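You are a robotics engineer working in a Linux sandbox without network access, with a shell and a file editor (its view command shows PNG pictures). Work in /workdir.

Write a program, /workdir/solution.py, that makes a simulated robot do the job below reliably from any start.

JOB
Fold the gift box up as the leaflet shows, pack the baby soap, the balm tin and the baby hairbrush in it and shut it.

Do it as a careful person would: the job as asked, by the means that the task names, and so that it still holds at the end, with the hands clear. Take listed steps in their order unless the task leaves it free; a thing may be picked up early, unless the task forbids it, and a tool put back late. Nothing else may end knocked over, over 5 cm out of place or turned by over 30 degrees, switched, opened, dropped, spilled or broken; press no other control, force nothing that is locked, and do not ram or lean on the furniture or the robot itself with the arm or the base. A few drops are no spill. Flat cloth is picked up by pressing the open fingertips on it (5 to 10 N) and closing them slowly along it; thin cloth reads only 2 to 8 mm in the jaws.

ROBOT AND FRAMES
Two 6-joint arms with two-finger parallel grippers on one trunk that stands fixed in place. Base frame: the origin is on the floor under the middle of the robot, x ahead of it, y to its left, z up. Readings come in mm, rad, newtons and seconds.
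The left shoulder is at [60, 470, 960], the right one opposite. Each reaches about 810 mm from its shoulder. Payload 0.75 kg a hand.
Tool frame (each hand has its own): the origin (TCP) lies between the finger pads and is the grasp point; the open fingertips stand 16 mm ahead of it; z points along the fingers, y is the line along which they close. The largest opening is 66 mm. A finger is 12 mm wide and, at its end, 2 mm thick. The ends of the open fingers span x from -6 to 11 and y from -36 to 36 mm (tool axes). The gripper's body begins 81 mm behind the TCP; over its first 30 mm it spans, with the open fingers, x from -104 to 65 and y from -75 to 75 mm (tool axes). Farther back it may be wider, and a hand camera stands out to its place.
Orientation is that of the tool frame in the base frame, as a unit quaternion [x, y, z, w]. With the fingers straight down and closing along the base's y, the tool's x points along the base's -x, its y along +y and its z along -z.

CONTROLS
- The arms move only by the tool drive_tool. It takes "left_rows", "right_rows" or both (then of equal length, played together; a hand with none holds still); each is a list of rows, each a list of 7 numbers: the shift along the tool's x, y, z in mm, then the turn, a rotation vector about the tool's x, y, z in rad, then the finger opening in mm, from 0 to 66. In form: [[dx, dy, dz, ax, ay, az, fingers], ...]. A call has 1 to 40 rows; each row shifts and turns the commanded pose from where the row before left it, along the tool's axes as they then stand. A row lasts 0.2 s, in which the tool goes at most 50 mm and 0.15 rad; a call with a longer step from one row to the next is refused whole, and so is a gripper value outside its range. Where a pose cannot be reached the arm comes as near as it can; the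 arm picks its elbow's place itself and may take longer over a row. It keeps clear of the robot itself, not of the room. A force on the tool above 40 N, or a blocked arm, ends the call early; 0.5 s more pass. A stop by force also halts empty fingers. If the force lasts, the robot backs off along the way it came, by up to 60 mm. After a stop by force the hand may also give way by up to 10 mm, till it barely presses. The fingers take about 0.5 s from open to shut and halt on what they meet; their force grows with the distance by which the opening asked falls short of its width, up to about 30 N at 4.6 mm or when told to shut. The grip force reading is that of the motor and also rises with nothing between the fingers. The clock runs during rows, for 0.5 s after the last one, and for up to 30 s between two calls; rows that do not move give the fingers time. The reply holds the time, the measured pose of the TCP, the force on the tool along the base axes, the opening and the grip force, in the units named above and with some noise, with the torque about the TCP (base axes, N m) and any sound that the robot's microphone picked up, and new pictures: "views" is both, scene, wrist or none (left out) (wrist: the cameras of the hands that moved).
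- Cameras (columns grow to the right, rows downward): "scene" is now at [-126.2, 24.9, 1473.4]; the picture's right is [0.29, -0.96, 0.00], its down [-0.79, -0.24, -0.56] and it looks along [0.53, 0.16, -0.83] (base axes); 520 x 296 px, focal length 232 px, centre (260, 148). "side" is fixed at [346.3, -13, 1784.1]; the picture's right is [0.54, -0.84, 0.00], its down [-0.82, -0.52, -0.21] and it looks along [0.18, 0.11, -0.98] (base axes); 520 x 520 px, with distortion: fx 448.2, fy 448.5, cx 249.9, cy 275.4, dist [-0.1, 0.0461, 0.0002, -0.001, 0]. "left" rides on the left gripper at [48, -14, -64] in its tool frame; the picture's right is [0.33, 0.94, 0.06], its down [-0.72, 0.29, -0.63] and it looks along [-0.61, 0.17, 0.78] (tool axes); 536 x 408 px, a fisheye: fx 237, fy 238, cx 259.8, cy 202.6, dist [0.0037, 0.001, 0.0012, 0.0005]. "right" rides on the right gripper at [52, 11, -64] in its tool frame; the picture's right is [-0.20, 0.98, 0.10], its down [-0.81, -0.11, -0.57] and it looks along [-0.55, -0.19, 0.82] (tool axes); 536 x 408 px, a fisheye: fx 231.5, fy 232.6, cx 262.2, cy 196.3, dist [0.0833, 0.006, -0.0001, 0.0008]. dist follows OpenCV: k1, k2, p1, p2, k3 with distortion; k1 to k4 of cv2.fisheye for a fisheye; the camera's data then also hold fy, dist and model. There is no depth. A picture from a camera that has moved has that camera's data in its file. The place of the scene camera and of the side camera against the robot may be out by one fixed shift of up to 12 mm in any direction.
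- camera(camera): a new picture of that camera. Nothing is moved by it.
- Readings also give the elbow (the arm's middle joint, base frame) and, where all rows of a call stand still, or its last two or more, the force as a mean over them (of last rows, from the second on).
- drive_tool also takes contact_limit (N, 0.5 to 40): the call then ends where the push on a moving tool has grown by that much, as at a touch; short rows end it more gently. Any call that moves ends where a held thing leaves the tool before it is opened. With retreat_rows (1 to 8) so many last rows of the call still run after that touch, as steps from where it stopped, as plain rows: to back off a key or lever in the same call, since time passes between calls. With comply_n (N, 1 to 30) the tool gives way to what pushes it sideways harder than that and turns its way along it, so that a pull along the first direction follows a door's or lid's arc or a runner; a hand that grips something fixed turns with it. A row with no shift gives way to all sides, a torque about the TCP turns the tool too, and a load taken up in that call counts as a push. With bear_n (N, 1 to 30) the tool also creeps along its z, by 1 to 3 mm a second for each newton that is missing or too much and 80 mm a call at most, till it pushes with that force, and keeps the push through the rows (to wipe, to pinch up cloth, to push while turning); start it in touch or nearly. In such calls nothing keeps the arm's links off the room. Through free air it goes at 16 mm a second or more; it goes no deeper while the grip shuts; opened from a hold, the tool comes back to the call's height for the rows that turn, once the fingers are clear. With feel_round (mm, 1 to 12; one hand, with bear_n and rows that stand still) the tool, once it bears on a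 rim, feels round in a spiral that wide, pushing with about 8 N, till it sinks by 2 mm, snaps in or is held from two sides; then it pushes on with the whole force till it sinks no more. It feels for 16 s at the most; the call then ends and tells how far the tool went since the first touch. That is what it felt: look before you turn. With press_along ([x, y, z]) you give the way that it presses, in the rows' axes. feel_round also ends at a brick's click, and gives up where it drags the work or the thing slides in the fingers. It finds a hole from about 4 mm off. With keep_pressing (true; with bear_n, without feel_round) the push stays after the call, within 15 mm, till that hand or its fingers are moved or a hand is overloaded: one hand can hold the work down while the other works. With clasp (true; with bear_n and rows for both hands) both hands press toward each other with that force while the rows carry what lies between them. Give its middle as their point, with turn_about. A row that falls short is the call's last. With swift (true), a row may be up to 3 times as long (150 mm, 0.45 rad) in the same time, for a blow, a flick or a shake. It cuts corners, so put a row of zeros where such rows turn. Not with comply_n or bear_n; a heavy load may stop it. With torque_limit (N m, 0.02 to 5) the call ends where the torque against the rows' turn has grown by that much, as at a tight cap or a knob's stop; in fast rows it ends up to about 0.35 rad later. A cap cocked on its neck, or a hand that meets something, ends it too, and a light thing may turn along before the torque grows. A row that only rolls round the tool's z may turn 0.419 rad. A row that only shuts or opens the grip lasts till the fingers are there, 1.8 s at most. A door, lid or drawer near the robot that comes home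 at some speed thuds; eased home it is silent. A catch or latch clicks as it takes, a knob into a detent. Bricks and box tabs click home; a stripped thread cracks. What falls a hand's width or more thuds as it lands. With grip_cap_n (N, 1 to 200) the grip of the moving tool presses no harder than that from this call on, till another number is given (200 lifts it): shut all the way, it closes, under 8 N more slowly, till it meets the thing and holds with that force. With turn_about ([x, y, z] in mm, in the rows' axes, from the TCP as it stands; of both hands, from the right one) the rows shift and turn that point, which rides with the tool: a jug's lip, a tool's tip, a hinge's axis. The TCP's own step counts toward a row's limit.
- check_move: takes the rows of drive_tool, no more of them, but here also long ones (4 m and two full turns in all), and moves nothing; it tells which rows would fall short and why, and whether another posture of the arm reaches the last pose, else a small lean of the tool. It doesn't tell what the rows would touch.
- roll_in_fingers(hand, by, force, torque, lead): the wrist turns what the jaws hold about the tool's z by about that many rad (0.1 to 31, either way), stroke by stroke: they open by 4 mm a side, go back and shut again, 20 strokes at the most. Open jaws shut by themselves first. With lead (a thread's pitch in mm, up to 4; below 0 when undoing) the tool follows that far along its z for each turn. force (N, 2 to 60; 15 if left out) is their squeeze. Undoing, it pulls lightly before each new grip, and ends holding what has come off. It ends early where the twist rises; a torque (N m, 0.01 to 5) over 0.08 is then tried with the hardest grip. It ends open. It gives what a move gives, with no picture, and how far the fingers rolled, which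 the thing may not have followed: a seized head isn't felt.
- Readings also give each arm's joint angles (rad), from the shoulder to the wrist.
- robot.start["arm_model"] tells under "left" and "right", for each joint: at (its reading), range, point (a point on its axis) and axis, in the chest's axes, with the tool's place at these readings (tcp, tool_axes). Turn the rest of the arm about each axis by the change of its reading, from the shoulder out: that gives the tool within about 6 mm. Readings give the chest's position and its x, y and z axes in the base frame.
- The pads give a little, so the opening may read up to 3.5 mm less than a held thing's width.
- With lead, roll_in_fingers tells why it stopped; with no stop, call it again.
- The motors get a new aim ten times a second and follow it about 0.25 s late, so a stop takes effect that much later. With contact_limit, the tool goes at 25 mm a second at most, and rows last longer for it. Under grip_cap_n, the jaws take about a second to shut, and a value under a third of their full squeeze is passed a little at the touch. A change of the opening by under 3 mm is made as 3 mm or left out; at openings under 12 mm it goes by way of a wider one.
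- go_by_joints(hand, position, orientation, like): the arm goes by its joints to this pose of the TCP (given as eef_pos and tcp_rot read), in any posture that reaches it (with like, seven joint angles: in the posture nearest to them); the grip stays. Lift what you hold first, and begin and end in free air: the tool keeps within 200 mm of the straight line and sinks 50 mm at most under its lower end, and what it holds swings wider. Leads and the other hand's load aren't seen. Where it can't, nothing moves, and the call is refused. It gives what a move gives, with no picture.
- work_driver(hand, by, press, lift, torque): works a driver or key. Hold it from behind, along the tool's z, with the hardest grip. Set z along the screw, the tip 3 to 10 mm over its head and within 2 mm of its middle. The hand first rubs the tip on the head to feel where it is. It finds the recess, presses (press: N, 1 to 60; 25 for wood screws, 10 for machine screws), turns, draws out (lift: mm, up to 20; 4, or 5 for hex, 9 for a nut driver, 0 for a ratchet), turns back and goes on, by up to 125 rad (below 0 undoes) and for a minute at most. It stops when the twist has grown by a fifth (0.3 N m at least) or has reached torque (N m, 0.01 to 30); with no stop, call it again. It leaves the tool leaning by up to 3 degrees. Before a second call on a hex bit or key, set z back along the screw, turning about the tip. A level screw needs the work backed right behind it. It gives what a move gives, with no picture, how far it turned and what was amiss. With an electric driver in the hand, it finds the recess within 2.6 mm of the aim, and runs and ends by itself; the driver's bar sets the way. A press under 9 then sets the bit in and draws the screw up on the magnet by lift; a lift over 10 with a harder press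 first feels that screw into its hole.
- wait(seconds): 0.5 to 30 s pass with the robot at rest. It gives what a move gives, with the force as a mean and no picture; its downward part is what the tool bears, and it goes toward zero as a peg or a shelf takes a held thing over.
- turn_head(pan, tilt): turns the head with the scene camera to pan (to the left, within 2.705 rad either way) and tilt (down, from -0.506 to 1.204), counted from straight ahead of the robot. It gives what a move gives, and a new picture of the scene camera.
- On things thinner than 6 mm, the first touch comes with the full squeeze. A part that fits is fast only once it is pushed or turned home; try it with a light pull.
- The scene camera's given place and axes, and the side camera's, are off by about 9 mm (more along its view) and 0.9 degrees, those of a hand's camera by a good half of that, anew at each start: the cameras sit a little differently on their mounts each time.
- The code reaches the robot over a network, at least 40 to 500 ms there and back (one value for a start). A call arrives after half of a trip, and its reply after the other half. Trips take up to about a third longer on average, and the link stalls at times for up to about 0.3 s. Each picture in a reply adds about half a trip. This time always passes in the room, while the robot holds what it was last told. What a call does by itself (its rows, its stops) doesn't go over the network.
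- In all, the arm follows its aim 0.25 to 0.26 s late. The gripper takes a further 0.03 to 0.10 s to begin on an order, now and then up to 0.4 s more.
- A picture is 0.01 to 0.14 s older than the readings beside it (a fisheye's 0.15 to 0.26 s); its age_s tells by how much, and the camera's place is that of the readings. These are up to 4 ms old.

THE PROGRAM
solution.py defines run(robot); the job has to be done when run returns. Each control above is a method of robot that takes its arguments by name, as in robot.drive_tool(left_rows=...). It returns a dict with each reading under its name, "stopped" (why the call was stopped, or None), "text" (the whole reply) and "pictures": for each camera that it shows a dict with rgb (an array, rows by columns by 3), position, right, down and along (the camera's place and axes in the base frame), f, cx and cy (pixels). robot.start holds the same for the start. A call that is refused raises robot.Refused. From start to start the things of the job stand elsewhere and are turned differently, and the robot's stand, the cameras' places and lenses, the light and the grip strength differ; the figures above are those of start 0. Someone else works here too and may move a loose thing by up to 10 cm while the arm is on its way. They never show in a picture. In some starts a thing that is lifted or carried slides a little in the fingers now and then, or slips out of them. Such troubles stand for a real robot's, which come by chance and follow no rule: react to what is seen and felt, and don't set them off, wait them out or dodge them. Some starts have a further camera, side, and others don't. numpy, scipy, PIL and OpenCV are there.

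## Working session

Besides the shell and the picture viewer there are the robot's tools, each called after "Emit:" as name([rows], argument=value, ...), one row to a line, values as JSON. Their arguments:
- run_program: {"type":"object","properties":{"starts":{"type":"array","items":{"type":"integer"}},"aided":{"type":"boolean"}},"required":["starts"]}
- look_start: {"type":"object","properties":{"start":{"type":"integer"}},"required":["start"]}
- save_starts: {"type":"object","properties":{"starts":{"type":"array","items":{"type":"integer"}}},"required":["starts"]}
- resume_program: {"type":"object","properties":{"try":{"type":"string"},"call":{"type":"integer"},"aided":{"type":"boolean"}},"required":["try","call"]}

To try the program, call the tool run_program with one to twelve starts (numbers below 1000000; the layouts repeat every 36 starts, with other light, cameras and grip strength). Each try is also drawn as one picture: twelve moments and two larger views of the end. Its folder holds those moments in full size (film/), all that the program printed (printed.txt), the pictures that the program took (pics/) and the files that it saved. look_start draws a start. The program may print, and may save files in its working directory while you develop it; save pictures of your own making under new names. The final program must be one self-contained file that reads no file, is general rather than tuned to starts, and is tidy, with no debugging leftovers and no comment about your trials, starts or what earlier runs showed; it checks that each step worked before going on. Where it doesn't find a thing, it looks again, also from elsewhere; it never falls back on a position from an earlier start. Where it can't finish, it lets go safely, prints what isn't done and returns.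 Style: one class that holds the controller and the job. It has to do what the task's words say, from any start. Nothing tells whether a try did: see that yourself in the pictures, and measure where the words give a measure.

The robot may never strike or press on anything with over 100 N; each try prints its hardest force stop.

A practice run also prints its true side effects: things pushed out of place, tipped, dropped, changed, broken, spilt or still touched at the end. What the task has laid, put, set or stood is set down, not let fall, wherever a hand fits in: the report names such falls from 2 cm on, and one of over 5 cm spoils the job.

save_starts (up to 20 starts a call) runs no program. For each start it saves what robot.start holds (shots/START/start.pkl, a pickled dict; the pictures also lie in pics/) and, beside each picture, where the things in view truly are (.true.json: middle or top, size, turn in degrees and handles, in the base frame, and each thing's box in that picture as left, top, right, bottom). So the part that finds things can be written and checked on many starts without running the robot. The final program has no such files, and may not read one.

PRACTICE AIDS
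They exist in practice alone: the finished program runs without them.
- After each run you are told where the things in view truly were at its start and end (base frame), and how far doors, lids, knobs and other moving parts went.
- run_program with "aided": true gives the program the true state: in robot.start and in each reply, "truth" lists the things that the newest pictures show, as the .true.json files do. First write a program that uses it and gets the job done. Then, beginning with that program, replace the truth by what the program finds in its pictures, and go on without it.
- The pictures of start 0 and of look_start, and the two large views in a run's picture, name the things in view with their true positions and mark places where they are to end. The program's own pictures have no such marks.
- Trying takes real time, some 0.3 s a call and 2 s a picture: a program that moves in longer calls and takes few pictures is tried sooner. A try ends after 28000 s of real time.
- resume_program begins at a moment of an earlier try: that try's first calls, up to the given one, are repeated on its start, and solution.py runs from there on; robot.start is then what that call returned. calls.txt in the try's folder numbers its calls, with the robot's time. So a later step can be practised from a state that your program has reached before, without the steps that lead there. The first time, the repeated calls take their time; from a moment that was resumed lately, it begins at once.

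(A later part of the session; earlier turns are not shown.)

Emit:
run_program(starts=[335,329,336,337,338,339,340,342,344,347,349,350], aided=true)

```text
start 335: the simulator could not run this start; take another

start 329: the simulator could not run this start; take another

start 336: the program ran to its end; ended at 2937 s after 1292 calls; force stops 0; side effects: none; picture: runs/118_start336/film.png
truly, at the start (base frame, mm): gift box middle [367.0, 269.0, 743.0], turned -25.0 degrees; baby soap middle [301.0, -88.0, 753.0], turned 90.0 degrees; gift box inside top [368.0, 270.0, 745.0], turned -25.0 degrees; balm tin middle [364.0, -12.0, 752.0], turned 66.0 degrees; baby hairbrush middle [396.0, -142.0, 752.0], turned -32.0 degrees; gift box left side middle [266.0, 316.0, 743.0], turned to 0.0 degrees (shut 90.0, open 0.0); gift box back wall middle [416.0, 374.0, 743.0], turned to -0.0 degrees (shut 90.0, open 0.0); gift box left back ear middle [315.0, 421.0, 743.0], turned to 0.0 degrees (shut 90.0, open 0.0); gift box right side middle [468.0, 222.0, 743.0], turned to 0.0 degrees (shut 90.0, open 0.0); gift box front wall middle [318.0, 163.0, 743.0], turned to -0.0 degrees (shut 90.0, open 0.0); gift box left front ear middle [217.0, 209.0, 743.0], turned to -0.0 degrees (shut 90.0, open 0.0); gift box right back ear middle [517.0, 327.0, 743.0], turned to 0.0 degrees (shut 90.0, open 0.0); gift box wall top middle [306.0, 138.0, 743.0], turned to -0.0 degrees (shut 90.0, open 0.0); gift box inner wall middle [294.0, 113.0, 743.0], turned to 0.0 degrees (shut 90.0, open 0.0); gift box right front ear middle [418.0, 115.0, 743.0], turned to -0.0 degrees (shut 90.0, open 0.0); gift box lid middle [463.0, 475.0, 743.0], turned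 to 0.0 degrees (shut 90.0, open 0.0)
truly, at the end (base frame, mm): gift box middle [409.0, 14.0, 743.0], turned 4.0 degrees; baby soap middle [442.0, 46.0, 756.0], turned -86.0 degrees; gift box inside top [408.0, 15.0, 745.0], turned 4.0 degrees; balm tin middle [370.0, 43.0, 755.0], turned -136.0 degrees; baby hairbrush middle [409.0, -32.0, 755.0], turned 2.0 degrees
truly, parts that move: gift box left side turns from 90 (shut) to 0 (open) degrees: 0 at the start, 0 to 158.9 on the way, 89.6 at the end; gift box back wall turns from 90 (shut) to 0 (open) degrees: -0 at the start, -0.1 to 91.1 on the way, 87.6 at the end; gift box left back ear turns from 90 (shut) to 0 (open) degrees: 0 at the start, -71.4 to 172 on the way, 89.5 at the end; gift box right side turns from 90 (shut) to 0 (open) degrees: 0 at the start, 0 to 160.3 on the way, 90.2 at the end; gift box front wall turns from 90 (shut) to 0 (open) degrees: -0 at the start, -0.1 to 91.2 on the way, 89.4 at the end; gift box left front ear turns from 90 (shut) to 0 (open) degrees: -0 at the start, -71.4 to 166.1 on the way, 89.6 at the end; gift box right back ear turns from 90 (shut) to 0 (open) degrees: 0 at the start, -76.1 to 170.2 on the way, 89.5 at the end; gift box wall top turns from 90 (shut) to 0 (open) degrees: -0 at the start, -0.1 to 97.9 on the way, 90.1 at the end

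start 337: the simulator could not run this start; take another

start 338: the simulator could not run this start; take another

start 339: the simulator could not run this start; take another

start 340: the program ran to its end; ended at 2822 s after 1172 calls; force stops 1, the hardest at 44 N; side effects: none; picture: runs/118_start340/film.png
truly, at the start (base frame, mm): gift box middle [470.0, 182.0, 737.0], turned 15.0 degrees; baby soap middle [467.0, -102.0, 746.0], turned 67.0 degrees; gift box inside top [470.0, 184.0, 738.0], turned 15.0 degrees; balm tin middle [348.0, -249.0, 746.0], turned 111.0 degrees; baby hairbrush middle [614.0, -257.0, 745.0], turned -152.0 degrees; gift box left side middle [363.0, 153.0, 737.0], turned to 0.0 degrees (shut 90.0, open 0.0); gift box left front ear middle [393.0, 40.0, 737.0], turned to -0.0 degrees (shut 90.0, open 0.0); gift box left back ear middle [333.0, 265.0, 737.0], turned to 0.0 degrees (shut 90.0, open 0.0); gift box front wall middle [500.0, 70.0, 737.0], turned to -0.0 degrees (shut 90.0, open 0.0); gift box back wall middle [440.0, 294.0, 737.0], turned to -0.0 degrees (shut 90.0, open 0.0); gift box wall top middle [507.0, 43.0, 737.0], turned to -0.0 degrees (shut 90.0, open 0.0); gift box inner wall middle [514.0, 16.0, 737.0], turned to 0.0 degrees (shut 90.0, open 0.0); gift box left lid wing middle [313.0, 379.0, 737.0], turned to 0.0 degrees (shut 90.0, open 0.0); gift box right side middle [578.0, 210.0, 737.0], turned to 0.0 degrees (shut 90.0, open 0.0); gift box lid middle [412.0, 402.0, 737.0], turned to 0.0 degrees (shut 90.0, open 0.0); gift box right front ear middle [608.0, 97.0, 737.0], turned to -0.0 degrees (shut 90.0, open 0.0)
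truly, at the end (base frame, mm): gift box middle [414.0, 17.0, 737.0], turned 5.0 degrees; baby soap middle [380.0, 54.0, 749.0], turned -175.0 degrees; gift box inside top [413.0, 19.0, 738.0], turned 5.0 degrees; balm tin middle [450.0, 58.0, 749.0], turned 145.0 degrees; baby hairbrush middle [423.0, -25.0, 748.0], turned -175.0 degrees
truly, parts that move: gift box left side turns from 90 (shut) to 0 (open) degrees: 0 at the start, 0 to 158.8 on the way, 89.6 at the end; gift box left front ear turns from 90 (shut) to 0 (open) degrees: -0 at the start, -71.3 to 166.6 on the way, 89.6 at the end; gift box left back ear turns from 90 (shut) to 0 (open) degrees: 0 at the start, -71.3 to 167.6 on the way, 89.5 at the end; gift box front wall turns from 90 (shut) to 0 (open) degrees: -0 at the start, -0.1 to 91.3 on the way, 89.4 at the end; gift box back wall turns from 90 (shut) to 0 (open) degrees: -0 at the start, -0.1 to 90.9 on the way, 87.6 at the end; gift box wall top turns from 90 (shut) to 0 (open) degrees: -0 at the start, -0.3 to 97.3 on the way, 89.2 at the end; gift box inner wall turns from 90 (shut) to 0 (open) degrees: 0 at the start, 0 to 108.9 on the way, 90 at the end; gift box left lid wing turns from 90 (shut) to 0 (open) degrees: 0 at the start, 0 to 168.3 on the way, 95.9 at the end

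start 342: the program ran to its end; ended at 2556 s after 1123 calls; force stops 0; side effects: none; picture: runs/118_start342/film.png
truly, at the start (base frame, mm): gift box middle [343.0, 221.0, 733.0], turned -4.0 degrees; baby soap middle [353.0, -39.0, 743.0], turned 117.0 degrees; gift box inside top [343.0, 223.0, 735.0], turned -4.0 degrees; balm tin middle [348.0, -127.0, 741.0], turned 73.0 degrees; baby hairbrush middle [506.0, 29.0, 742.0], turned 21.0 degrees; gift box inner wall middle [331.0, 50.0, 733.0], turned to 0.0 degrees (shut 90.0, open 0.0); gift box wall top middle [332.0, 77.0, 733.0], turned to -0.0 degrees (shut 90.0, open 0.0); gift box front wall middle [334.0, 105.0, 733.0], turned to -0.0 degrees (shut 90.0, open 0.0); gift box right front ear middle [445.0, 96.0, 733.0], turned to -0.0 degrees (shut 90.0, open 0.0); gift box left front ear middle [224.0, 112.0, 733.0], turned to -0.0 degrees (shut 90.0, open 0.0); gift box back wall middle [351.0, 337.0, 733.0], turned to -0.0 degrees (shut 90.0, open 0.0); gift box right side middle [454.0, 213.0, 733.0], turned to 0.0 degrees (shut 90.0, open 0.0); gift box right back ear middle [462.0, 329.0, 733.0], turned to 0.0 degrees (shut 90.0, open 0.0); gift box left side middle [232.0, 229.0, 733.0], turned to 0.0 degrees (shut 90.0, open 0.0); gift box left back ear middle [240.0, 344.0, 733.0], turned to 0.0 degrees (shut 90.0, open 0.0); gift box lid middle [359.0, 448.0, 733.0], turned to 0.0 degrees (shut 90.0, open 0.0)
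truly, at the end (base frame, mm): gift box middle [433.0, 35.0, 733.0], turned 13.0 degrees; baby soap middle [509.0, -310.0, 743.0], turned 90.0 degrees; gift box inside top [433.0, 36.0, 735.0], turned 13.0 degrees; balm tin middle [405.0, -307.0, 741.0], turned 119.0 degrees; baby hairbrush middle [591.0, -296.0, 742.0], turned 91.0 degrees; gift box lid flap middle [360.0, 360.0, 733.0], turned to 0.1 degrees (shut 90.0, open 0.0); gift box left lid wing middle [284.0, 238.0, 733.0], turned to 0.1 degrees (shut 90.0, open 0.0); gift box lid middle [383.0, 257.0, 733.0], turned to -0.0 degrees (shut 90.0, open 0.0); gift box right lid wing middle [481.0, 282.0, 733.0], turned to 0.1 degrees (shut 90.0, open 0.0)
truly, parts that move: gift box inner wall turns from 90 (shut) to 0 (open) degrees: 0 at the start, 0 to 128.7 on the way, 76.8 at the end; gift box wall top turns from 90 (shut) to 0 (open) degrees: -0 at the start, -0.1 to 98 on the way, 41.8 at the end; gift box front wall turns from 90 (shut) to 0 (open) degrees: -0 at the start, -0.1 to 91.3 on the way, 52.5 at the end; gift box right front ear turns from 90 (shut) to 0 (open) degrees: -0 at the start, -74.9 to 171.2 on the way, 94 at the end; gift box left front ear turns from 90 (shut) to 0 (open) degrees: -0 at the start, -56.3 to 166.1 on the way, 92.1 at the end; gift box back wall turns from 90 (shut) to 0 (open) degrees: -0 at the start, -0.1 to 0.6 on the way, 0 at the end; gift box right side turns from 90 (shut) to 0 (open) degrees: 0 at the start, 0 to 160 on the way, 90.7 at the end; gift box right back ear turns from 90 (shut) to 0 (open) degrees: 0 at the start, -74.8 to 159 on the way, 88.1 at the end

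start 344: the program ran to its end; ended at 2956 s after 1298 calls; force stops 0; side effects: none; picture: runs/118_start344/film.png
truly, at the start (base frame, mm): gift box middle [346.0, 266.0, 742.0], turned -41.0 degrees; baby soap middle [343.0, 31.0, 752.0], turned -66.0 degrees; gift box inside top [347.0, 267.0, 744.0], turned -41.0 degrees; balm tin middle [413.0, -68.0, 752.0], turned 23.0 degrees; baby hairbrush middle [505.0, 32.0, 751.0], turned 105.0 degrees; gift box right front ear middle [353.0, 104.0, 742.0], turned to -0.0 degrees (shut 90.0, open 0.0); gift box inner wall middle [234.0, 136.0, 742.0], turned to 0.0 degrees (shut 90.0, open 0.0); gift box wall top middle [252.0, 156.0, 742.0], turned to -0.0 degrees (shut 90.0, open 0.0); gift box front wall middle [270.0, 178.0, 742.0], turned to -0.0 degrees (shut 90.0, open 0.0); gift box right side middle [430.0, 193.0, 742.0], turned to 0.0 degrees (shut 90.0, open 0.0); gift box left side middle [261.0, 338.0, 742.0], turned to 0.0 degrees (shut 90.0, open 0.0); gift box back wall middle [421.0, 354.0, 742.0], turned to -0.0 degrees (shut 90.0, open 0.0); gift box right back ear middle [505.0, 281.0, 742.0], turned to 0.0 degrees (shut 90.0, open 0.0); gift box left front ear middle [185.0, 249.0, 742.0], turned to -0.0 degrees (shut 90.0, open 0.0); gift box left back ear middle [337.0, 426.0, 742.0], turned to 0.0 degrees (shut 90.0, open 0.0); gift box lid middle [494.0, 438.0, 742.0], turned to 0.0 degrees (shut 90.0, open 0.0)
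truly, at the end (base frame, mm): gift box middle [409.0, 30.0, 742.0], turned 4.0 degrees; baby soap middle [378.0, 73.0, 755.0], turned -176.0 degrees; gift box inside top [409.0, 32.0, 744.0], turned 4.0 degrees; balm tin middle [447.0, 40.0, 755.0], turned 31.0 degrees; baby hairbrush middle [405.0, -12.0, 754.0], turned 0.0 degrees; gift box left back ear middle [344.0, 114.0, 767.0], turned to 89.4 degrees (shut 90.0, open 0.0)
truly, parts that move: gift box right front ear turns from 90 (shut) to 0 (open) degrees: -0 at the start, -72.3 to 170.8 on the way, 89.6 at the end; gift box inner wall turns from 90 (shut) to 0 (open) degrees: 0 at the start, 0 to 109.9 on the way, 89.4 at the end; gift box wall top turns from 90 (shut) to 0 (open) degrees: -0 at the start, -0.1 to 90.1 on the way, 89.7 at the end; gift box front wall turns from 90 (shut) to 0 (open) degrees: -0 at the start, -0.1 to 94.4 on the way, 89.4 at the end; gift box right side turns from 90 (shut) to 0 (open) degrees: 0 at the start, 0 to 159.3 on the way, 89.6 at the end; gift box left side turns from 90 (shut) to 0 (open) degrees: 0 at the start, 0 to 156.3 on the way, 89.6 at the end; gift box back wall turns from 90 (shut) to 0 (open) degrees: -0 at the start, -0 to 91.2 on the way, 87.6 at the end; gift box right back ear turns from 90 (shut) to 0 (open) degrees: 0 at the start, -72.2 to 167.1 on the way, 89.5 at the end

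start 347: the program ran to its end; ended at 2962 s after 1291 calls; force stops 0; side effects: none; picture: runs/118_start347/film.png
truly, at the start (base frame, mm): gift box middle [427.0, 271.0, 746.0], turned 7.0 degrees; baby soap middle [330.0, -30.0, 756.0], turned -103.0 degrees; gift box inside top [427.0, 272.0, 747.0], turned 7.0 degrees; balm tin middle [508.0, -14.0, 754.0], turned -30.0 degrees; baby hairbrush middle [525.0, -208.0, 754.0], turned -112.0 degrees; gift box back wall middle [412.0, 386.0, 746.0], turned to -0.0 degrees (shut 90.0, open 0.0); gift box right side middle [537.0, 285.0, 746.0], turned to 0.0 degrees (shut 90.0, open 0.0); gift box right back ear middle [522.0, 400.0, 746.0], turned to 0.0 degrees (shut 90.0, open 0.0); gift box left side middle [317.0, 256.0, 746.0], turned to 0.0 degrees (shut 90.0, open 0.0); gift box left back ear middle [302.0, 371.0, 746.0], turned to 0.0 degrees (shut 90.0, open 0.0); gift box front wall middle [442.0, 155.0, 746.0], turned to -0.0 degrees (shut 90.0, open 0.0); gift box right front ear middle [552.0, 168.0, 746.0], turned to -0.0 degrees (shut 90.0, open 0.0); gift box wall top middle [445.0, 128.0, 746.0], turned to -0.0 degrees (shut 90.0, open 0.0); gift box lid middle [398.0, 496.0, 746.0], turned to 0.0 degrees (shut 90.0, open 0.0); leaflet middle [723.0, 342.0, 877.0], turned -87.0 degrees; gift box left front ear middle [332.0, 140.0, 746.0], turned to -0.0 degrees (shut 90.0, open 0.0)
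truly, at the end (base frame, mm): gift box middle [427.0, -84.0, 746.0], turned 3.0 degrees; baby soap middle [404.0, -118.0, 759.0], turned 3.0 degrees; gift box inside top [427.0, -83.0, 747.0], turned 3.0 degrees; balm tin middle [464.0, -84.0, 757.0], turned 154.0 degrees; baby hairbrush middle [416.0, -29.0, 757.0], turned 4.0 degrees; gift box left front ear middle [375.0, -176.0, 771.0], turned to 89.6 degrees (shut 90.0, open 0.0); gift box wall top middle [432.0, -173.0, 795.0], turned to 87.6 degrees (shut 90.0, open 0.0); gift box front wall middle [433.0, -176.0, 770.0], turned to 89.4 degrees (shut 90.0, open 0.0); gift box inner wall middle [432.0, -169.0, 771.0], turned to 91.6 degrees (shut 90.0, open 0.0); gift box lid flap middle [432.0, -164.0, 768.0], turned to 85.1 degrees (shut 90.0, open 0.0)
truly, parts that move: gift box back wall turns from 90 (shut) to 0 (open) degrees: -0 at the start, -0 to 91.1 on the way, 87.6 at the end; gift box right side turns from 90 (shut) to 0 (open) degrees: 0 at the start, 0 to 160.2 on the way, 90.2 at the end; gift box right back ear turns from 90 (shut) to 0 (open) degrees: 0 at the start, -75.6 to 172 on the way, 89.5 at the end; gift box left side turns from 90 (shut) to 0 (open) degrees: 0 at the start, 0 to 157.6 on the way, 89.6 at the end; gift box left back ear turns from 90 (shut) to 0 (open) degrees: 0 at the start, -66.7 to 170.3 on the way, 89.6 at the end; gift box front wall turns from 90 (shut) to 0 (open) degrees: -0 at the start, -0.1 to 92 on the way, 89.4 at the end; gift box right front ear turns from 90 (shut) to 0 (open) degrees: -0 at the start, -75.7 to 167.5 on the way, 89.6 at the end; gift box wall top turns from 90 (shut) to 0 (open) degrees: -0 at the start, -0.2 to 94.9 on the way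, 87.6 at the end

start 349: the program ran to its end; ended at 3084 s after 1305 calls; force stops 0; side effects: none; picture: runs/118_start349/film.png
truly, at the start (base frame, mm): gift box middle [366.0, 357.0, 742.0], turned 0.0 degrees; baby soap middle [355.0, -81.0, 751.0], turned 140.0 degrees; gift box inside top [366.0, 359.0, 744.0], turned 0.0 degrees; balm tin middle [480.0, 111.0, 751.0], turned -96.0 degrees; baby hairbrush middle [551.0, -108.0, 751.0], turned -180.0 degrees; gift box front wall middle [366.0, 241.0, 742.0], turned to -0.0 degrees (shut 90.0, open 0.0); gift box wall top middle [367.0, 213.0, 742.0], turned to -0.0 degrees (shut 90.0, open 0.0); gift box inner wall middle [367.0, 186.0, 742.0], turned to 0.0 degrees (shut 90.0, open 0.0); gift box left front ear middle [255.0, 239.0, 742.0], turned to -0.0 degrees (shut 90.0, open 0.0); gift box right front ear middle [477.0, 240.0, 742.0], turned to -0.0 degrees (shut 90.0, open 0.0); gift box left side middle [254.0, 356.0, 742.0], turned to -0.0 degrees (shut 90.0, open 0.0); gift box right side middle [477.0, 358.0, 742.0], turned to 0.0 degrees (shut 90.0, open 0.0); gift box back wall middle [365.0, 473.0, 742.0], turned to -0.0 degrees (shut 90.0, open 0.0); gift box left back ear middle [254.0, 472.0, 742.0], turned to 0.0 degrees (shut 90.0, open 0.0); gift box right back ear middle [476.0, 474.0, 742.0], turned to 0.0 degrees (shut 90.0, open 0.0); gift box lid middle [364.0, 584.0, 742.0], turned to 0.0 degrees (shut 90.0, open 0.0)
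truly, at the end (base frame, mm): gift box middle [393.0, 56.0, 742.0], turned 7.0 degrees; baby soap middle [434.0, 95.0, 754.0], turned 90.0 degrees; gift box inside top [393.0, 58.0, 744.0], turned 7.0 degrees; balm tin middle [356.0, 86.0, 754.0], turned -76.0 degrees; baby hairbrush middle [393.0, 14.0, 754.0], turned 7.0 degrees; gift box left back ear middle [325.0, 138.0, 766.0], turned to 89.5 degrees (shut 90.0, open 0.0); gift box back wall middle [383.0, 148.0, 767.0], turned to 87.6 degrees (shut 90.0, open 0.0)
truly, parts that move: gift box front wall turns from 90 (shut) to 0 (open) degrees: -0 at the start, -0.1 to 91 on the way, 89.4 at the end; gift box wall top turns from 90 (shut) to 0 (open) degrees: -0 at the start, -0.1 to 95.9 on the way, 88.8 at the end; gift box inner wall turns from 90 (shut) to 0 (open) degrees: 0 at the start, 0 to 108.6 on the way, 90.4 at the end; gift box left front ear turns from 90 (shut) to 0 (open) degrees: -0 at the start, -78.5 to 167.6 on the way, 89.6 at the end; gift box right front ear turns from 90 (shut) to 0 (open) degrees: -0 at the start, -75.7 to 165.4 on the way, 89.6 at the end; gift box left side turns from 90 (shut) to 0 (open) degrees: -0 at the start, -0 to 161 on the way, 90.9 at the end; gift box right side turns from 90 (shut) to 0 (open) degrees: 0 at the start, 0 to 160.3 on the way, 89.9 at the end; gift box back wall turns from 90 (shut) to 0 (open) degrees: -0 at the start, -0.1 to 90.5 on the way, 87.6 at the end

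start 350: the simulator could not run this start; take another
```

```bash
cd /workdir; ls runs | tail -20; grep -n "raise the front\|roll the inner" runs/118_start342/out.txt | head -20
```

```text
116_start328
116_start329
116_start330
116_start331
116_start332
116_start333
116_start334
116_start335
118_start329
118_start335
118_start336
118_start337
118_start338
118_start339
118_start340
118_start342
118_start344
118_start347
118_start349
118_start350
36:616 raise the front wall 0 right: 626 look fw=45 wt=-5/1 iw=25/18
84:812 roll the inner wall in 6 right: 822 look d(-4,-8,-0,0) ls=92/89 lfe=96/88 rfe=98/89 fw=54/52 wt=42/48 iw=78/71
99:867 roll the inner wall in 5 right: Setback: the card jams
115:926 roll the inner wall in 5 right: Setback: the card jams
130:983 roll the inner wall in 5 right: Setback: the card jams
146:1044 roll the inner wall in 6 right: Setback: the card jams
162:1105 roll the inner wall in 7 right: Setback: the card jams
164:Giving up: could not roll the inner wall in. Not done: folding the walls, folding the wings and the flap, packing the brush, packing the soap, packing the tin, shutting the lid.
```

```bash
cd /workdir && awk '/^   [0-9]+ [lr]:/{f=1} f{print}' runs/118_start342/out.txt | cut -c1-130 | head -110
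```

```text
   680 l:(-1,58,9) m(-1,3,-1) F(-1,1,2) w0 wt=1
   684 l:(-1,55,3) m(-1,-0,0) F(-0,0,11) w0 wt=1
   687 l:(-1,55,3) m(-1,0,-1) F(1,-1,15) w0 wt=1
   691 r:(0,-187,44) m(0,-0,3) F(0,-0,0) w44 iw=18 wt=1
   695 r:(-3,-147,43) m(-3,2,2) F(-2,-2,1) w44 fw=60 iw=18 wt=2
   698 r:(-1,-138,49) m(-1,0,1) F(1,-1,0) w44 fw=65 iw=18 wt=2
   701 r:(-0,-128,50) m(-0,-1,-2) F(-2,-2,1) w44 fw=75 iw=18 wt=2
   704 r:(1,-115,54) m(1,0,-0) F(-2,-3,1) w44 fw=87 iw=18 wt=2
   707 r:(-2,-106,53) m(-2,1,-1) F(-2,-7,4) w43 fw=91 lfe=98 rfe=98 wt=10
   710 r:(-1,-101,51) m(-1,-2,-1) F(-3,-11,6) w43 fw=91 iw=31 lfe=110 rfe=110 wt=22
   713 r:(-0,-93,46) m(-0,-1,0) F(-3,-7,7) w44 fw=91 iw=31 lfe=110 rfe=110 wt=49
   716 r:(2,-84,39) m(2,1,-0) F(-3,-3,6) w44 fw=91 iw=31 lfe=109 rfe=108 wt=69
   719 r:(2,-75,33) m(2,2,1) F(-1,-2,6) w39 fw=91 iw=33 lfe=98 rfe=98 wt=82
   722 r:(1,-73,23) m(1,2,1) F(-1,-1,4) w39 fw=90 iw=32 wt=96
   725 r:(2,-76,14) m(2,-0,1) F(-2,-3,5) w34 fw=91 iw=46 wt=98
   728 r:(-0,-78,5) m(-0,-0,-0) F(-1,-2,3) w31 fw=90 iw=55 wt=98
   731 r:(-2,-78,3) m(-2,-0,-1) F(-1,-1,0) w33 fw=88 iw=60 rfe=90 wt=87
   734 r:(-2,-82,3) m(-2,-1,-0) F(1,0,-4) w23 fw=89 iw=116 rfe=90 wt=42
   737 r:(-2,-83,3) m(-2,2,-1) F(4,4,-3) w22 fw=90 iw=125 rfe=90 wt=34
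   740 r:(-3,-83,3) m(-3,4,-1) F(5,7,-4) w21 fw=90 iw=126 rfe=90 wt=33
   743 r:(-4,-83,3) m(-4,5,-1) F(4,5,-4) w21 fw=90 iw=127 rfe=90 wt=33
   746 r:(-4,-83,3) m(0,-0,-0) F(-2,4,0) w21 fw=90 iw=127 rfe=90 wt=32
   749 r:(-5,-85,3) m(-1,-0,-0) F(2,9,-2) w21 fw=90 iw=128 rfe=90 wt=32
   752 r:(-5,-88,3) m(-2,-0,0) F(1,10,-2) w21 fw=90 iw=128 rfe=90 wt=32
   755 r:(-7,-89,3) m(-3,-0,-0) F(3,10,-2) w21 fw=90 iw=129 rfe=90 wt=31
   758 r:(-5,-93,3) m(-1,-2,1) F(1,8,-4) w26 fw=89 iw=122 rfe=90 wt=37
   761 r:(-5,-93,3) m(-1,-2,1) F(2,6,-3) w26 fw=89 iw=122 rfe=90 wt=37
   764 r:(-5,-93,3) m(-1,-2,1) F(0,7,-4) w26 fw=89 iw=121 rfe=90 wt=37
   767 r:(-5,-93,3) m(-1,-2,1) F(1,6,-3) w26 fw=89 iw=121 rfe=90 wt=38
   770 r:(-5,-93,3) m(-1,-2,1) F(-2,3,-3) w26 fw=89 iw=121 rfe=90 wt=38
   773 r:(-5,-93,3) m(-1,-2,1) F(3,5,-3) w25 fw=89 iw=121 rfe=90 wt=38
   776 r:(-5,-92,3) m(-1,-1,1) F(1,4,-4) w25 fw=89 iw=120 rfe=90 wt=38
   779 r:(-5,-93,3) m(-1,-2,0) F(3,4,-2) w25 fw=89 iw=120 rfe=90 wt=38
   782 r:(-4,-92,3) m(-0,-1,0) F(2,3,-2) w25 fw=89 iw=120 rfe=90 wt=39
   785 r:(-4,-92,3) m(-0,-1,0) F(-0,0,-2) w25 fw=89 iw=119 rfe=90 wt=39
   788 r:(-6,-90,3) m(-2,1,1) F(3,3,0) w26 fw=88 iw=108 rfe=90 wt=48
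   791 r:(-6,-90,3) m(-2,1,1) F(3,0,-1) w26 fw=88 iw=106 rfe=90 wt=49
   794 r:(-6,-90,3) m(-2,1,1) F(2,-2,0) w26 fw=88 iw=106 rfe=90 wt=50
   797 r:(-5,-89,4) m(-2,2,2) F(-1,-5,0) w27 fw=88 iw=105 rfe=90 wt=50
   800 r:(-5,-89,5) m(-2,2,2) F(1,-5,-1) w27 fw=88 iw=104 rfe=90 wt=51
   803 r:(-5,-89,5) m(-2,2,2) F(0,-6,0) w27 fw=88 iw=104 rfe=90 wt=51
   806 r:(-9,-86,7) m(-3,3,2) F(-1,-1,-2) w66 fw=66 iw=71 lfe=88 rfe=89 wt=48
   809 r:(-10,-84,75) m(-2,2,-1) F(1,0,-2) w66 fw=53 iw=71 lfe=88 rfe=89 wt=48
   812 l:(-6,51,74) m(-1,-1,1) F(1,-1,-1) w0 fw=52 iw=71 lfe=88 rfe=89 wt=48
812 roll the inner wall in 6 right: 822 look d(-4,-8,-0,0) ls=92/89 lfe=96/88 rfe=98/89 fw=54/52 wt=42/48 iw=78/71
   826 l:(-29,37,9) m(-4,2,-1) F(0,-0,1) w0 iw=71 lfe=88 ls=89 rfe=89 wt=48
   830 l:(-26,36,2) m(-1,1,-0) F(-2,1,10) w0 iw=71 lfe=88 ls=89 rfe=89 wt=48
   833 l:(-27,36,2) m(-2,1,-0) F(-2,2,16) w0 iw=71 lfe=88 ls=89 rfe=89 wt=48
   837 r:(35,-167,43) m(-0,-1,1) F(1,-0,0) w44 iw=71 lfe=88 ls=89 rfe=89 wt=48
   840 r:(33,-134,43) m(-2,4,1) F(-2,-1,1) w44 iw=71 lfe=88 ls=89 rfe=89 wt=48
   843 r:(34,-131,44) m(-1,-0,-1) F(-3,-2,1) w44 iw=71 lfe=88 ls=89 rfe=89 wt=48
   846 r:(34,-122,47) m(-1,1,-0) F(-3,-1,0) w44 iw=71 lfe=88 ls=89 rfe=89 wt=48
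   849 r:(34,-113,48) m(-1,2,-0) F(-2,-1,1) w44 iw=71 lfe=88 ls=89 rfe=89 wt=48
   852 r:(21,-94,46) m(-14,12,-2) F(-1,-2,1) w44 fw=62 iw=71 lfe=88 ls=89 rfe=89 wt=48
   855 r:(25,-93,42) m(-10,8,-5) F(-2,-2,1) w44 fw=61 iw=71 lfe=88 ls=89 rfe=89 wt=48
   858 r:(33,-95,40) m(-2,1,-0) F(-4,-2,5) w44 iw=71 lfe=88 rfe=89 wt=50
   861 r:(41,-95,40) m(6,-10,1) F(-6,-2,7) w44 iw=72 lfe=89 rfe=90 wt=49
   864 r:(48,-86,41) m(13,-9,9) F(-10,-9,15) w41 fw=66 iw=85 rfe=110 wt=35
   867 r:(49,-75,42) m(14,-0,20) F(-9,-9,25) w42 fw=80 iw=86 lfe=92 ls=89 rfe=119 wt=28
867 roll the inner wall in 5 right: Setback: the card jams
881 look d(6,4,-0,3) ls=92/89 lfe=98/91 rfe=98/94 fw=54/52 wt=41/44 iw=79/75
   885 l:(-2,56,7) m(-2,1,-3) F(-3,3,1) w0 iw=75 lfe=91 ls=89 rfe=94 wt=44
   889 l:(-0,57,3) m(-0,2,0) F(-2,3,10) w0 iw=75 lfe=91 ls=89 rfe=94 wt=44
   892 l:(-0,57,3) m(-0,2,-0) F(-1,2,16) w0 iw=75 lfe=91 ls=89 rfe=94 wt=44
   896 r:(-1,-166,40) m(-1,1,-1) F(0,-0,1) w44 iw=75 lfe=91 ls=89 rfe=94 wt=44
   899 r:(-2,-132,41) m(-2,6,-0) F(-2,-1,-0) w44 iw=75 lfe=91 ls=89 rfe=94 wt=44
   902 r:(0,-130,43) m(0,0,-1) F(-2,-1,1) w44 iw=75 lfe=91 ls=89 rfe=94 wt=44
   905 r:(-0,-121,48) m(-0,1,2) F(-2,-1,1) w44 iw=75 lfe=91 ls=89 rfe=94 wt=44
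   908 r:(-1,-116,49) m(-1,-1,1) F(-2,-2,2) w44 iw=75 lfe=91 ls=89 rfe=94 wt=44
   911 r:(-13,-91,46) m(-13,15,-1) F(-2,-3,2) w44 fw=65 iw=75 lfe=91 ls=89 rfe=94 wt=44
   914 r:(-11,-92,43) m(-11,9,-3) F(-2,-2,1) w44 fw=62 iw=75 lfe=91 ls=89 rfe=94 wt=44
   917 r:(-3,-95,40) m(-3,2,-0) F(-2,-1,4) w44 iw=75 lfe=91 rfe=94 wt=46
   920 r:(5,-95,40) m(5,-10,1) F(-6,-2,7) w44 iw=75 lfe=92 rfe=94 wt=46
   923 r:(9,-86,41) m(9,-9,9) F(-10,-8,17) w42 fw=69 iw=86 lfe=92 ls=89 rfe=117 wt=32
   926 r:(14,-75,43) m(14,-1,21) F(-14,-15,30) w43 fw=82 iw=89 lfe=92 ls=89 rfe=126 wt=23
926 roll the inner wall in 5 right: Setback: the card jams
940 look d(7,8,0,2) ls=92/89 lfe=95/92 fw=54 iw=74
   944 l:(1,55,12) m(1,0,2) F(0,0,1) w0 lfe=92 ls=89
   947 l:(0,58,3) m(0,3,-0) F(-1,3,12) w0 lfe=92 ls=89
   950 l:(-0,57,3) m(-0,2,-0) F(0,0,18) w0 lfe=92 ls=89
   954 r:(0,-165,39) m(0,2,-1) F(-1,-0,1) w44 lfe=92 ls=89
   959 r:(-2,-134,40) m(-2,4,0) F(-2,-0,1) w44 lfe=92 ls=89
   962 r:(-0,-129,43) m(-0,1,-0) F(-3,-1,0) w44 lfe=92 ls=89
   965 r:(-1,-122,46) m(-1,1,1) F(-3,-1,1) w44 lfe=92 ls=89
   968 r:(1,-115,47) m(1,-1,0) F(-2,-2,1) w44 lfe=92 ls=89
   971 r:(-14,-89,46) m(-14,18,-1) F(-1,-3,1) w44 fw=67 lfe=92 ls=89
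   974 r:(-10,-92,42) m(-10,10,-3) F(-2,-2,0) w44 fw=61 lfe=92 ls=89 wt=44
   977 r:(-4,-93,40) m(-4,5,1) F(-4,-2,5) w44 fw=58 lfe=92 wt=47
   980 r:(6,-94,40) m(6,-9,1) F(-5,-1,7) w44 fw=58 lfe=92 wt=47
   983 r:(11,-87,41) m(11,-10,9) F(-12,-9,18) w41 fw=67 iw=91 rfe=110 wt=30
983 roll the inner wall in 5 right: Setback: the card jams
997 look d(4,3,-0,2) ls=92/89 lfe=96/92 fw=54 wt=35/40 iw=82/77
   1001 l:(-1,57,10) m(-1,2,-1) F(-1,1,2) w0 iw=77 lfe=92 ls=89 wt=40
   1005 l:(1,57,3) m(1,2,0) F(-2,3,12) w0 iw=77 lfe=92 ls=89 wt=40
   1008 l:(1,57,3) m(1,2,-0) F(-0,0,15) w0 iw=77 lfe=92 ls=89 wt=40
   1012 r:(-2,-165,39) m(-2,2,-0) F(-0,0,1) w44 iw=77 lfe=92 ls=89 wt=40
   1017 r:(-3,-133,40) m(-3,4,1) F(-2,-1,1) w44 iw=77 lfe=92 ls=89 wt=40
   1020 r:(-1,-130,42) m(-1,-0,-1) F(-2,-1,1) w44 iw=77 lfe=92 ls=89 wt=40
   1023 r:(1,-122,45) m(1,0,0) F(-3,-1,0) w44 iw=77 lfe=92 ls=89 wt=40
   1026 r:(0,-114,47) m(0,1,2) F(-3,-1,1) w44 iw=77 lfe=92 ls=89 wt=40
   1029 r:(-16,-88,46) m(-16,19,0) F(-1,-3,1) w44 fw=69 iw=77 lfe=92 ls=89 wt=40
   1032 r:(-12,-90,40) m(-12,12,-4) F(-2,-2,1) w44 fw=63 iw=77 lfe=92 ls=89 wt=43
   1035 r:(-7,-89,39) m(-7,9,1) F(-4,-3,7) w44 fw=62 iw=77 lfe=92 wt=44
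   1038 r:(4,-92,40) m(4,-7,0) F(-5,1,6) w44 fw=62 iw=77 lfe=92 wt=44
   1041 r:(10,-87,40) m(10,-10,8) F(-9,-4,15) w41 fw=68 iw=89 lfe=99 rfe=103
   1044 r:(12,-79,39) m(12,-4,17) F(-13,-10,25) w40 fw=79 iw=95 lfe=92 ls=89 rfe=104 wt=26
1044 roll the inner wall in 6 right: Setback: the card jams
1058 look d(5,3,0,2) ls=92/89 lfe=97/90 fw=54 wt=34/40 iw=82/77
   1062 l:(-24,59,7) m(1,4,-3) F(-1,2,1) w0 iw=77 lfe=90 ls=89 wt=40
   1066 l:(-25,56,3) m(-0,1,-1) F(-0,-1,4) w0 iw=77 lfe=90 ls=89 wt=40
```

```bash
cd /workdir && for s in 336 340 344 347 349; do echo == $s; awk '/^   [0-9]+ [lr]:/{f=1} f{print}' runs/118_start$s/out.txt | cut -c1-110 | sed -n '8,22p'; grep -c "roll the inner" runs/118_start$s/out.txt; done; ls runs/118_start335 runs/118_start337; tail -3 runs/118_start335/out.txt
```

```text
== 336
   679 r:(36,-116,55) m(1,-1,0) F(-3,-3,1) w44 fw=84 iw=17 wt=2
   682 r:(32,-104,53) m(-3,2,-1) F(-4,-8,4) w44 fw=91 iw=24 wt=10
   685 r:(34,-99,51) m(-1,0,-1) F(-4,-9,7) w44 fw=91 iw=30 lfe=108 rfe=108 wt=20
   688 r:(34,-94,45) m(-1,-1,-2) F(-6,-8,7) w44 fw=91 iw=30 lfe=108 rfe=108 wt=46
   691 r:(37,-87,40) m(2,-2,1) F(-4,-4,6) w44 fw=91 iw=30 lfe=107 rfe=108 wt=68
   694 r:(40,-78,36) m(5,-1,4) F(-4,-3,7) w39 fw=91 iw=32 lfe=101 rfe=101 wt=79
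   697 r:(35,-74,22) m(0,1,-0) F(-3,-2,3) w39 fw=90 iw=34 wt=97
   700 r:(35,-75,15) m(-0,1,2) F(-2,-2,4) w36 fw=90 iw=46 wt=98
   703 r:(33,-76,5) m(-2,1,0) F(-4,-1,3) w32 fw=90 iw=57 wt=98
   706 r:(34,-77,4) m(-1,1,-0) F(-6,-4,3) w30 fw=90 iw=58 wt=98
   ! 707 row 5 (right hand): the held thing left the tool
   710 r:(35,-81,5) m(0,-0,1) F(-4,-5,4) w19 fw=89 iw=91 rfe=90 wt=78
   ! 711 row 3 (right hand): the held thing left the tool
   714 r:(36,-84,5) m(1,-0,1) F(1,2,1) w14 fw=90 iw=108 rfe=90 wt=70
   717 r:(36,-86,4) m(1,1,1) F(5,6,1) w9 fw=90 iw=109 rfe=90 wt=71
1
== 340
   595 r:(1,-116,54) m(1,-1,-0) F(-2,-3,1) w44 fw=85 iw=17 wt=2
   598 r:(-2,-106,53) m(-2,1,-1) F(-1,-6,3) w44 fw=91 wt=9
   601 r:(-2,-100,51) m(-2,-1,-2) F(-3,-9,7) w44 fw=91 iw=29 lfe=108 rfe=109 wt=24
   604 r:(-0,-92,45) m(-0,0,-2) F(-2,-5,8) w44 fw=91 iw=29 lfe=109 rfe=109 wt=51
   607 r:(2,-86,40) m(2,-1,0) F(-4,-4,6) w44 fw=91 iw=29 lfe=105 rfe=105 wt=68
   610 r:(4,-77,36) m(4,0,4) F(-3,-3,8) w39 fw=91 iw=33 lfe=99 rfe=99 wt=77
   613 r:(-1,-73,22) m(-1,1,0) F(-3,-2,4) w39 fw=90 iw=32 wt=97
   616 r:(-1,-75,14) m(-1,2,0) F(-2,-2,4) w36 fw=90 iw=46 wt=97
   619 r:(-1,-78,4) m(-1,-0,-1) F(-2,-1,2) w30 fw=90 iw=57 wt=97
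   622 r:(-2,-77,3) m(-2,0,-1) F(-3,-3,2) w30 fw=89 iw=57 wt=97
   625 r:(-0,-82,3) m(-0,-1,-0) F(3,3,-1) w20 fw=89 iw=86 wt=81
   ! 626 row 5 (right hand): the held thing left the tool
   629 r:(-0,-86,2) m(-0,-2,-2) F(-3,-3,1) w13 fw=90 iw=109 wt=70
   632 r:(0,-87,3) m(0,0,-1) F(5,5,-1) w9 fw=90 iw=109 wt=71
   635 r:(0,-87,2) m(0,1,-1) F(6,6,-2) w9 fw=90 iw=109 wt=71
1
== 344
   702 r:(1,-116,54) m(1,-1,-0) F(-2,-4,1) w44 fw=85 wt=2
   705 r:(-1,-106,53) m(-1,0,-2) F(-4,-9,4) w43 fw=91 iw=28 lfe=100 rfe=100 wt=10
   708 r:(-0,-102,52) m(-0,-3,-1) F(-3,-12,7) w43 fw=91 iw=34 lfe=112 rfe=113 wt=22
   711 r:(2,-92,48) m(2,0,1) F(-2,-7,8) w44 fw=91 iw=34 lfe=113 rfe=113 wt=49
   714 r:(3,-84,43) m(3,1,3) F(-3,-5,10) w44 fw=91 iw=34 lfe=112 rfe=112 wt=62
   717 r:(6,-75,41) m(6,2,9) F(-3,-4,15) w39 fw=91 iw=40 lfe=108 rfe=111 wt=63
   720 r:(-4,-74,16) m(-4,1,-6) F(-2,-1,3) w39 fw=87 iw=60 rs=91 wt=81
   723 r:(-3,-75,11) m(-3,1,-3) F(-3,-2,2) w35 fw=88 iw=63 rfe=90 rs=90 wt=85
   ! 724 row 3 (right hand): the held thing left the tool
   727 r:(-1,-78,5) m(-1,-0,-0) F(-3,-3,6) w31 fw=88 iw=66 rfe=90 wt=87
   730 r:(-2,-77,5) m(-2,1,1) F(-5,-4,6) w31 fw=88 iw=66 rfe=90 wt=87
   733 r:(0,-81,6) m(0,-0,2) F(1,0,4) w21 fw=89 iw=84 rfe=90 wt=82
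   736 r:(-0,-84,5) m(-0,-0,1) F(2,2,4) w15 fw=89 iw=101 wt=72
   739 r:(0,-86,5) m(0,1,1) F(2,3,-1) w9 fw=90 iw=110 wt=70
   742 r:(0,-86,5) m(0,2,2) F(1,2,-0) w8 fw=90 iw=110 wt=70
1
== 347
   739 r:(36,-115,56) m(1,-0,1) F(-2,-2,0) w44 fw=86 iw=18 wt=2
   742 r:(35,-106,55) m(-0,1,1) F(-2,-7,2) w43 fw=91 wt=9
   745 r:(35,-99,51) m(-0,0,-1) F(-5,-7,6) w43 fw=91 iw=32 lfe=108 rfe=108 wt=28
   748 r:(36,-94,46) m(1,-2,-1) F(-5,-6,8) w44 fw=91 iw=32 lfe=108 rfe=108 wt=52
   751 r:(37,-87,41) m(2,-2,1) F(-3,-4,7) w44 fw=91 iw=32 lfe=108 rfe=108 wt=67
   754 r:(40,-79,39) m(5,-2,7) F(-2,-3,10) w39 fw=91 iw=35 lfe=104 rfe=104 wt=75
   757 r:(36,-74,20) m(1,1,-2) F(-0,-0,4) w39 fw=90 iw=47 wt=86
   760 r:(35,-77,15) m(0,-1,1) F(-2,-2,5) w34 fw=88 iw=55 wt=92
   ! 761 row 4 (right hand): the held thing left the tool
   764 r:(34,-79,3) m(-1,-1,-2) F(3,4,2) w33 fw=89 iw=59 lfe=90 wt=95
   767 r:(33,-78,3) m(-2,-0,-1) F(2,1,7) w31 fw=89 iw=60 lfe=90 wt=95
   ! 768 row 4 (right hand): the held thing left the tool
   771 r:(37,-84,3) m(2,-3,-0) F(-6,-4,4) w19 fw=90 iw=108 wt=70
   774 r:(38,-86,4) m(3,-2,-0) F(5,4,1) w14 fw=89 iw=104 wt=70
   777 r:(38,-88,3) m(3,-0,-1) F(5,3,0) w9 fw=90 iw=111 wt=69
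1
== 349
   695 r:(-1,-115,53) m(-1,0,-0) F(-2,-4,0) w44 fw=83 wt=2
   698 r:(-3,-103,53) m(-3,3,-1) F(-1,-7,1) w44 fw=91 iw=28 wt=7
   701 r:(-2,-99,51) m(-2,0,-0) F(-3,-8,5) w44 fw=91 iw=37 lfe=98 rfe=98 wt=13
   704 r:(-2,-93,45) m(-2,-0,-1) F(-4,-7,8) w44 fw=91 iw=40 lfe=103 rfe=103 wt=39
   707 r:(1,-86,40) m(1,-1,0) F(-3,-3,6) w44 fw=91 iw=40 lfe=103 rfe=103 wt=57
   710 r:(4,-78,34) m(4,-1,2) F(-3,-2,5) w39 fw=91 iw=40 wt=73
   713 r:(2,-73,23) m(2,1,1) F(-2,-3,4) w39 fw=90 iw=39 wt=88
   716 r:(3,-76,14) m(3,0,0) F(-3,-2,4) w36 fw=88 iw=52 wt=92
   719 r:(-1,-78,3) m(-1,-0,-1) F(-0,1,1) w33 fw=88 iw=57 wt=96
   722 r:(-1,-77,3) m(-1,0,-0) F(-4,-5,1) w30 fw=89 iw=59 wt=96
   725 r:(0,-82,4) m(0,-1,0) F(2,0,-1) w20 fw=89 iw=87 wt=80
   ! 726 row 5 (right hand): the held thing left the tool
   729 r:(-0,-85,2) m(-0,-1,-2) F(-2,-3,1) w12 fw=90 iw=108 wt=70
   732 r:(-1,-86,1) m(-1,1,-3) F(3,4,-2) w9 fw=90 iw=109 wt=72
   735 r:(-0,-85,2) m(-0,3,-1) F(5,5,-2) w9 fw=90 iw=109 wt=72
1
runs/118_start335:
out.txt
pics
printed.txt
solution.py

runs/118_start337:
out.txt
pics
printed.txt
solution.py
1281 shut the lid 3 left: 1294 look d(0,-5,-0,-0) rbe=95/89 bw=85/86 lid=83/81 rw=92/94 flap=76/88
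   ! 1298 row 3 (right hand): 48 N 
1298 press the lid down 0 right: Setback: stopped in row 3 (right hand): the force on the tool passed its limit at 48 N 
```

```bash
cd /workdir && for s in 335 329 337 338 339 350; do echo == $s $(ls runs/118_start$s/pics | wc -l) $(stat -c %y runs/118_start$s/out.txt | cut -c12-19) $(stat -c %y runs/118_start$s/solution.py | cut -c12-19); tail -4 runs/118_start$s/out.txt | cut -c1-170; echo; cat runs/118_start$s/printed.txt | tail -5; done;  for s in 336 340 342 344 347 349; do echo == $s $(ls runs/118_start$s/pics | wc -l) $(stat -c %y runs/118_start$s/out.txt | cut -c12-19) $(stat -c %y runs/118_start$s/solution.py | cut -c12-19) $(du -sh runs/118_start$s/log.pkl); done; dmesg 2>/dev/null | tail -5; free -m
```

```text
== 335 546 18:38:33 17:45:46
1255 see brush 360,23,102 0.80 err -1,3,1
1281 shut the lid 3 left: 1294 look d(0,-5,-0,-0) rbe=95/89 bw=85/86 lid=83/81 rw=92/94 flap=76/88
   ! 1298 row 3 (right hand): 48 N 
1298 press the lid down 0 right: Setback: stopped in row 3 (right hand): the force on the tool passed its limit at 48 N 

== 329 546 18:38:47 17:46:11
1271 see brush 464,-165,10 0.82 err 1,-0,0
1300 shut the lid 3 left: 1313 look d(3,-3,-0,0) rbe=102/90 bw=86 lid=99/95 rw=97/94 flap=55/85
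The box is folded, packed and shut.
end 1314 cpu 347

== 337 566 18:38:38 17:46:44
1327 laid brush 437,-55,1
1327 pack the brush 1 right: 1337 look d(1,6,-0,0) floor=-0 bw=29/34 lid=4/-1
1340 see brush 437,-53,-4 0.80 err -1,-1,-1
1344 see soap 512,-338,270 0.80 err -2,1,0

== 338 528 18:37:24 17:46:45
1239 pack the tin 1 right: 1248 look floor=-0 bw=31/34 lid=3/-1
1251 see soap 376,64,6 0.83 err -2,3,-2
1251 see tin 453,39,-6 0.76 err 2,-1
1251 see brush 420,-18,6 0.81 err 3,-0,0

== 339 562 18:38:36 17:46:47
1294 pack the soap 2 right: 1303 look floor=-1 bw=31/34 lid=3/-1
1306 see soap 460,2,90 0.87 err 3,-2,1
1306 see brush 367,23,94 0.71 err -2,3,0
1310 see tin 288,-252,0 0.67 err 6,-4

== 350 542 18:38:54 17:47:22
1227 see tin 355,49,-6 0.87 err -4,2
1227 see brush 404,-30,2 0.76 err 2,-2,0
1253 shut the lid 3 left: 1266 look lbe=93/90 bw=87 lid=91/94 rw=103/97 flap=68/85
The box is folded, packed and shut.

== 336 552 18:35:06 17:46:09 165M runs/118_start336/log.pkl
== 340 510 18:33:22 17:47:19 152M runs/118_start340/log.pkl
== 342 714 18:32:38 17:46:45 204M runs/118_start342/log.pkl
== 344 566 18:36:31 17:47:22 169M runs/118_start344/log.pkl
== 347 544 18:35:55 17:46:07 163M runs/118_start347/log.pkl
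== 349 552 18:36:33 17:46:10 165M runs/118_start349/log.pkl
               total        used        free      shared  buff/cache   available
Mem:            3984         399        3088          13         777        3584
Swap:              0           0           0
```

```bash
cd /workdir && grep -v "^   [0-9]* [lr]:" runs/118_start335/out.txt | tail -32 | cut -c1-170; ls runs/118_start335/pics | tail -16; cat tmp/mo.py
```

```text
912 right wing 0 left: 921 look rw=33
934 right wing 0 left: 943 look rw=54
954 right wing 0 left: 963 look rw=94
975 left wing 11 left: 984 look lw=-1
995 left wing 11 left: 1004 look lw=13/15 rw=97/94
1015 left wing 11 left: 1024 look lw=32 rw=97/94
1034 left wing 11 left: 1043 look lw=67/65 rw=98/94
1054 left wing 11 left: 1063 look lw=95 rw=98/94
1072 flap 0 left: 1081 look lw=98/96 rw=98/94 flap=1
1095 flap 0 left: 1104 look rw=99/94 flap=15/20
1115 flap 0 left: 1124 look rw=98/94 flap=30/36
1136 flap 0 left: 1145 look rw=98/94 flap=68
1151 set the tray down 3 left: 1161 look floor=-0 bw=31/34 lid=3/-1
1165 see brush 607,-226,46 0.67 err 3,3,1
1168 see brush 608,-226,46 0.69 err 4,3,1
1180 laid brush 362,24,98
1180 pack the brush 1 right: 1189 look floor=0 lid=2/-1
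1193 see brush 358,25,102 0.80 err -2,4,1
1197 see soap 432,-269,180 0.81 err 4,-0,1
1210 laid soap 452,13,278
1210 pack the soap 1 right: 1219 look floor=0 bw=31/34 lid=3/-1
1223 see soap 446,11,276 0.76 err 1,-1,0
1223 see brush 358,23,100 0.79 err -2,3,-1
1227 see tin 326,-292,-6 0.66 err -2,-1
1243 laid tin 405,76,277
1243 pack the tin 1 right: 1252 look floor=-0 bw=30/34 lid=4/-1
1255 see soap 451,11,278 0.75 err 2,1,0
1255 see tin 405,79,-4 0.87 err -3,3
1255 see brush 360,23,102 0.80 err -1,3,1
1281 shut the lid 3 left: 1294 look d(0,-5,-0,-0) rbe=95/89 bw=85/86 lid=83/81 rw=92/94 flap=76/88
   ! 1298 row 3 (right hand): 48 N 
1298 press the lid down 0 right: Setback: stopped in row 3 (right hand): the force on the tool passed its limit at 48 N 
949_left.json
949_left.png
952_left.json
952_left.png
966_scene.json
966_scene.png
969_left.json
969_left.png
972_left.json
972_left.png
988_scene.json
988_scene.png
991_left.json
991_left.png
994_left.json
994_left.png
import sys,glob,cv2,numpy as np,os
run,a,b=sys.argv[1],int(sys.argv[2]),int(sys.argv[3]);kind=sys.argv[4] if len(sys.argv)>4 else ''
fs=[f for f in glob.glob(f'runs/{run}/pics/*{kind}.png') if a<=int(os.path.basename(f).split('_')[0])<=b]
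fs.sort(key=lambda f:int(os.path.basename(f).split('_')[0]))
ims=[]
for f in fs[:20]:
    im=cv2.imread(f)
    if 'scene' in f: im=im[70:250,150:430] if kind=='scene' else im[40:270,130:440]
    im=cv2.resize(im,(340,230 if kind=='scene' else 255),interpolation=cv2.INTER_AREA)
    cv2.putText(im,os.path.basename(f)[:-4],(3,14),0,.5,(0,0,255),1);ims.append(im)
while len(ims)%4: ims.append(0*ims[0])
cv2.imwrite('tmp/mo.png',np.vstack([np.hstack(ims[i:i+4]) for i in range(0,len(ims),4)]));print(len(fs))
```

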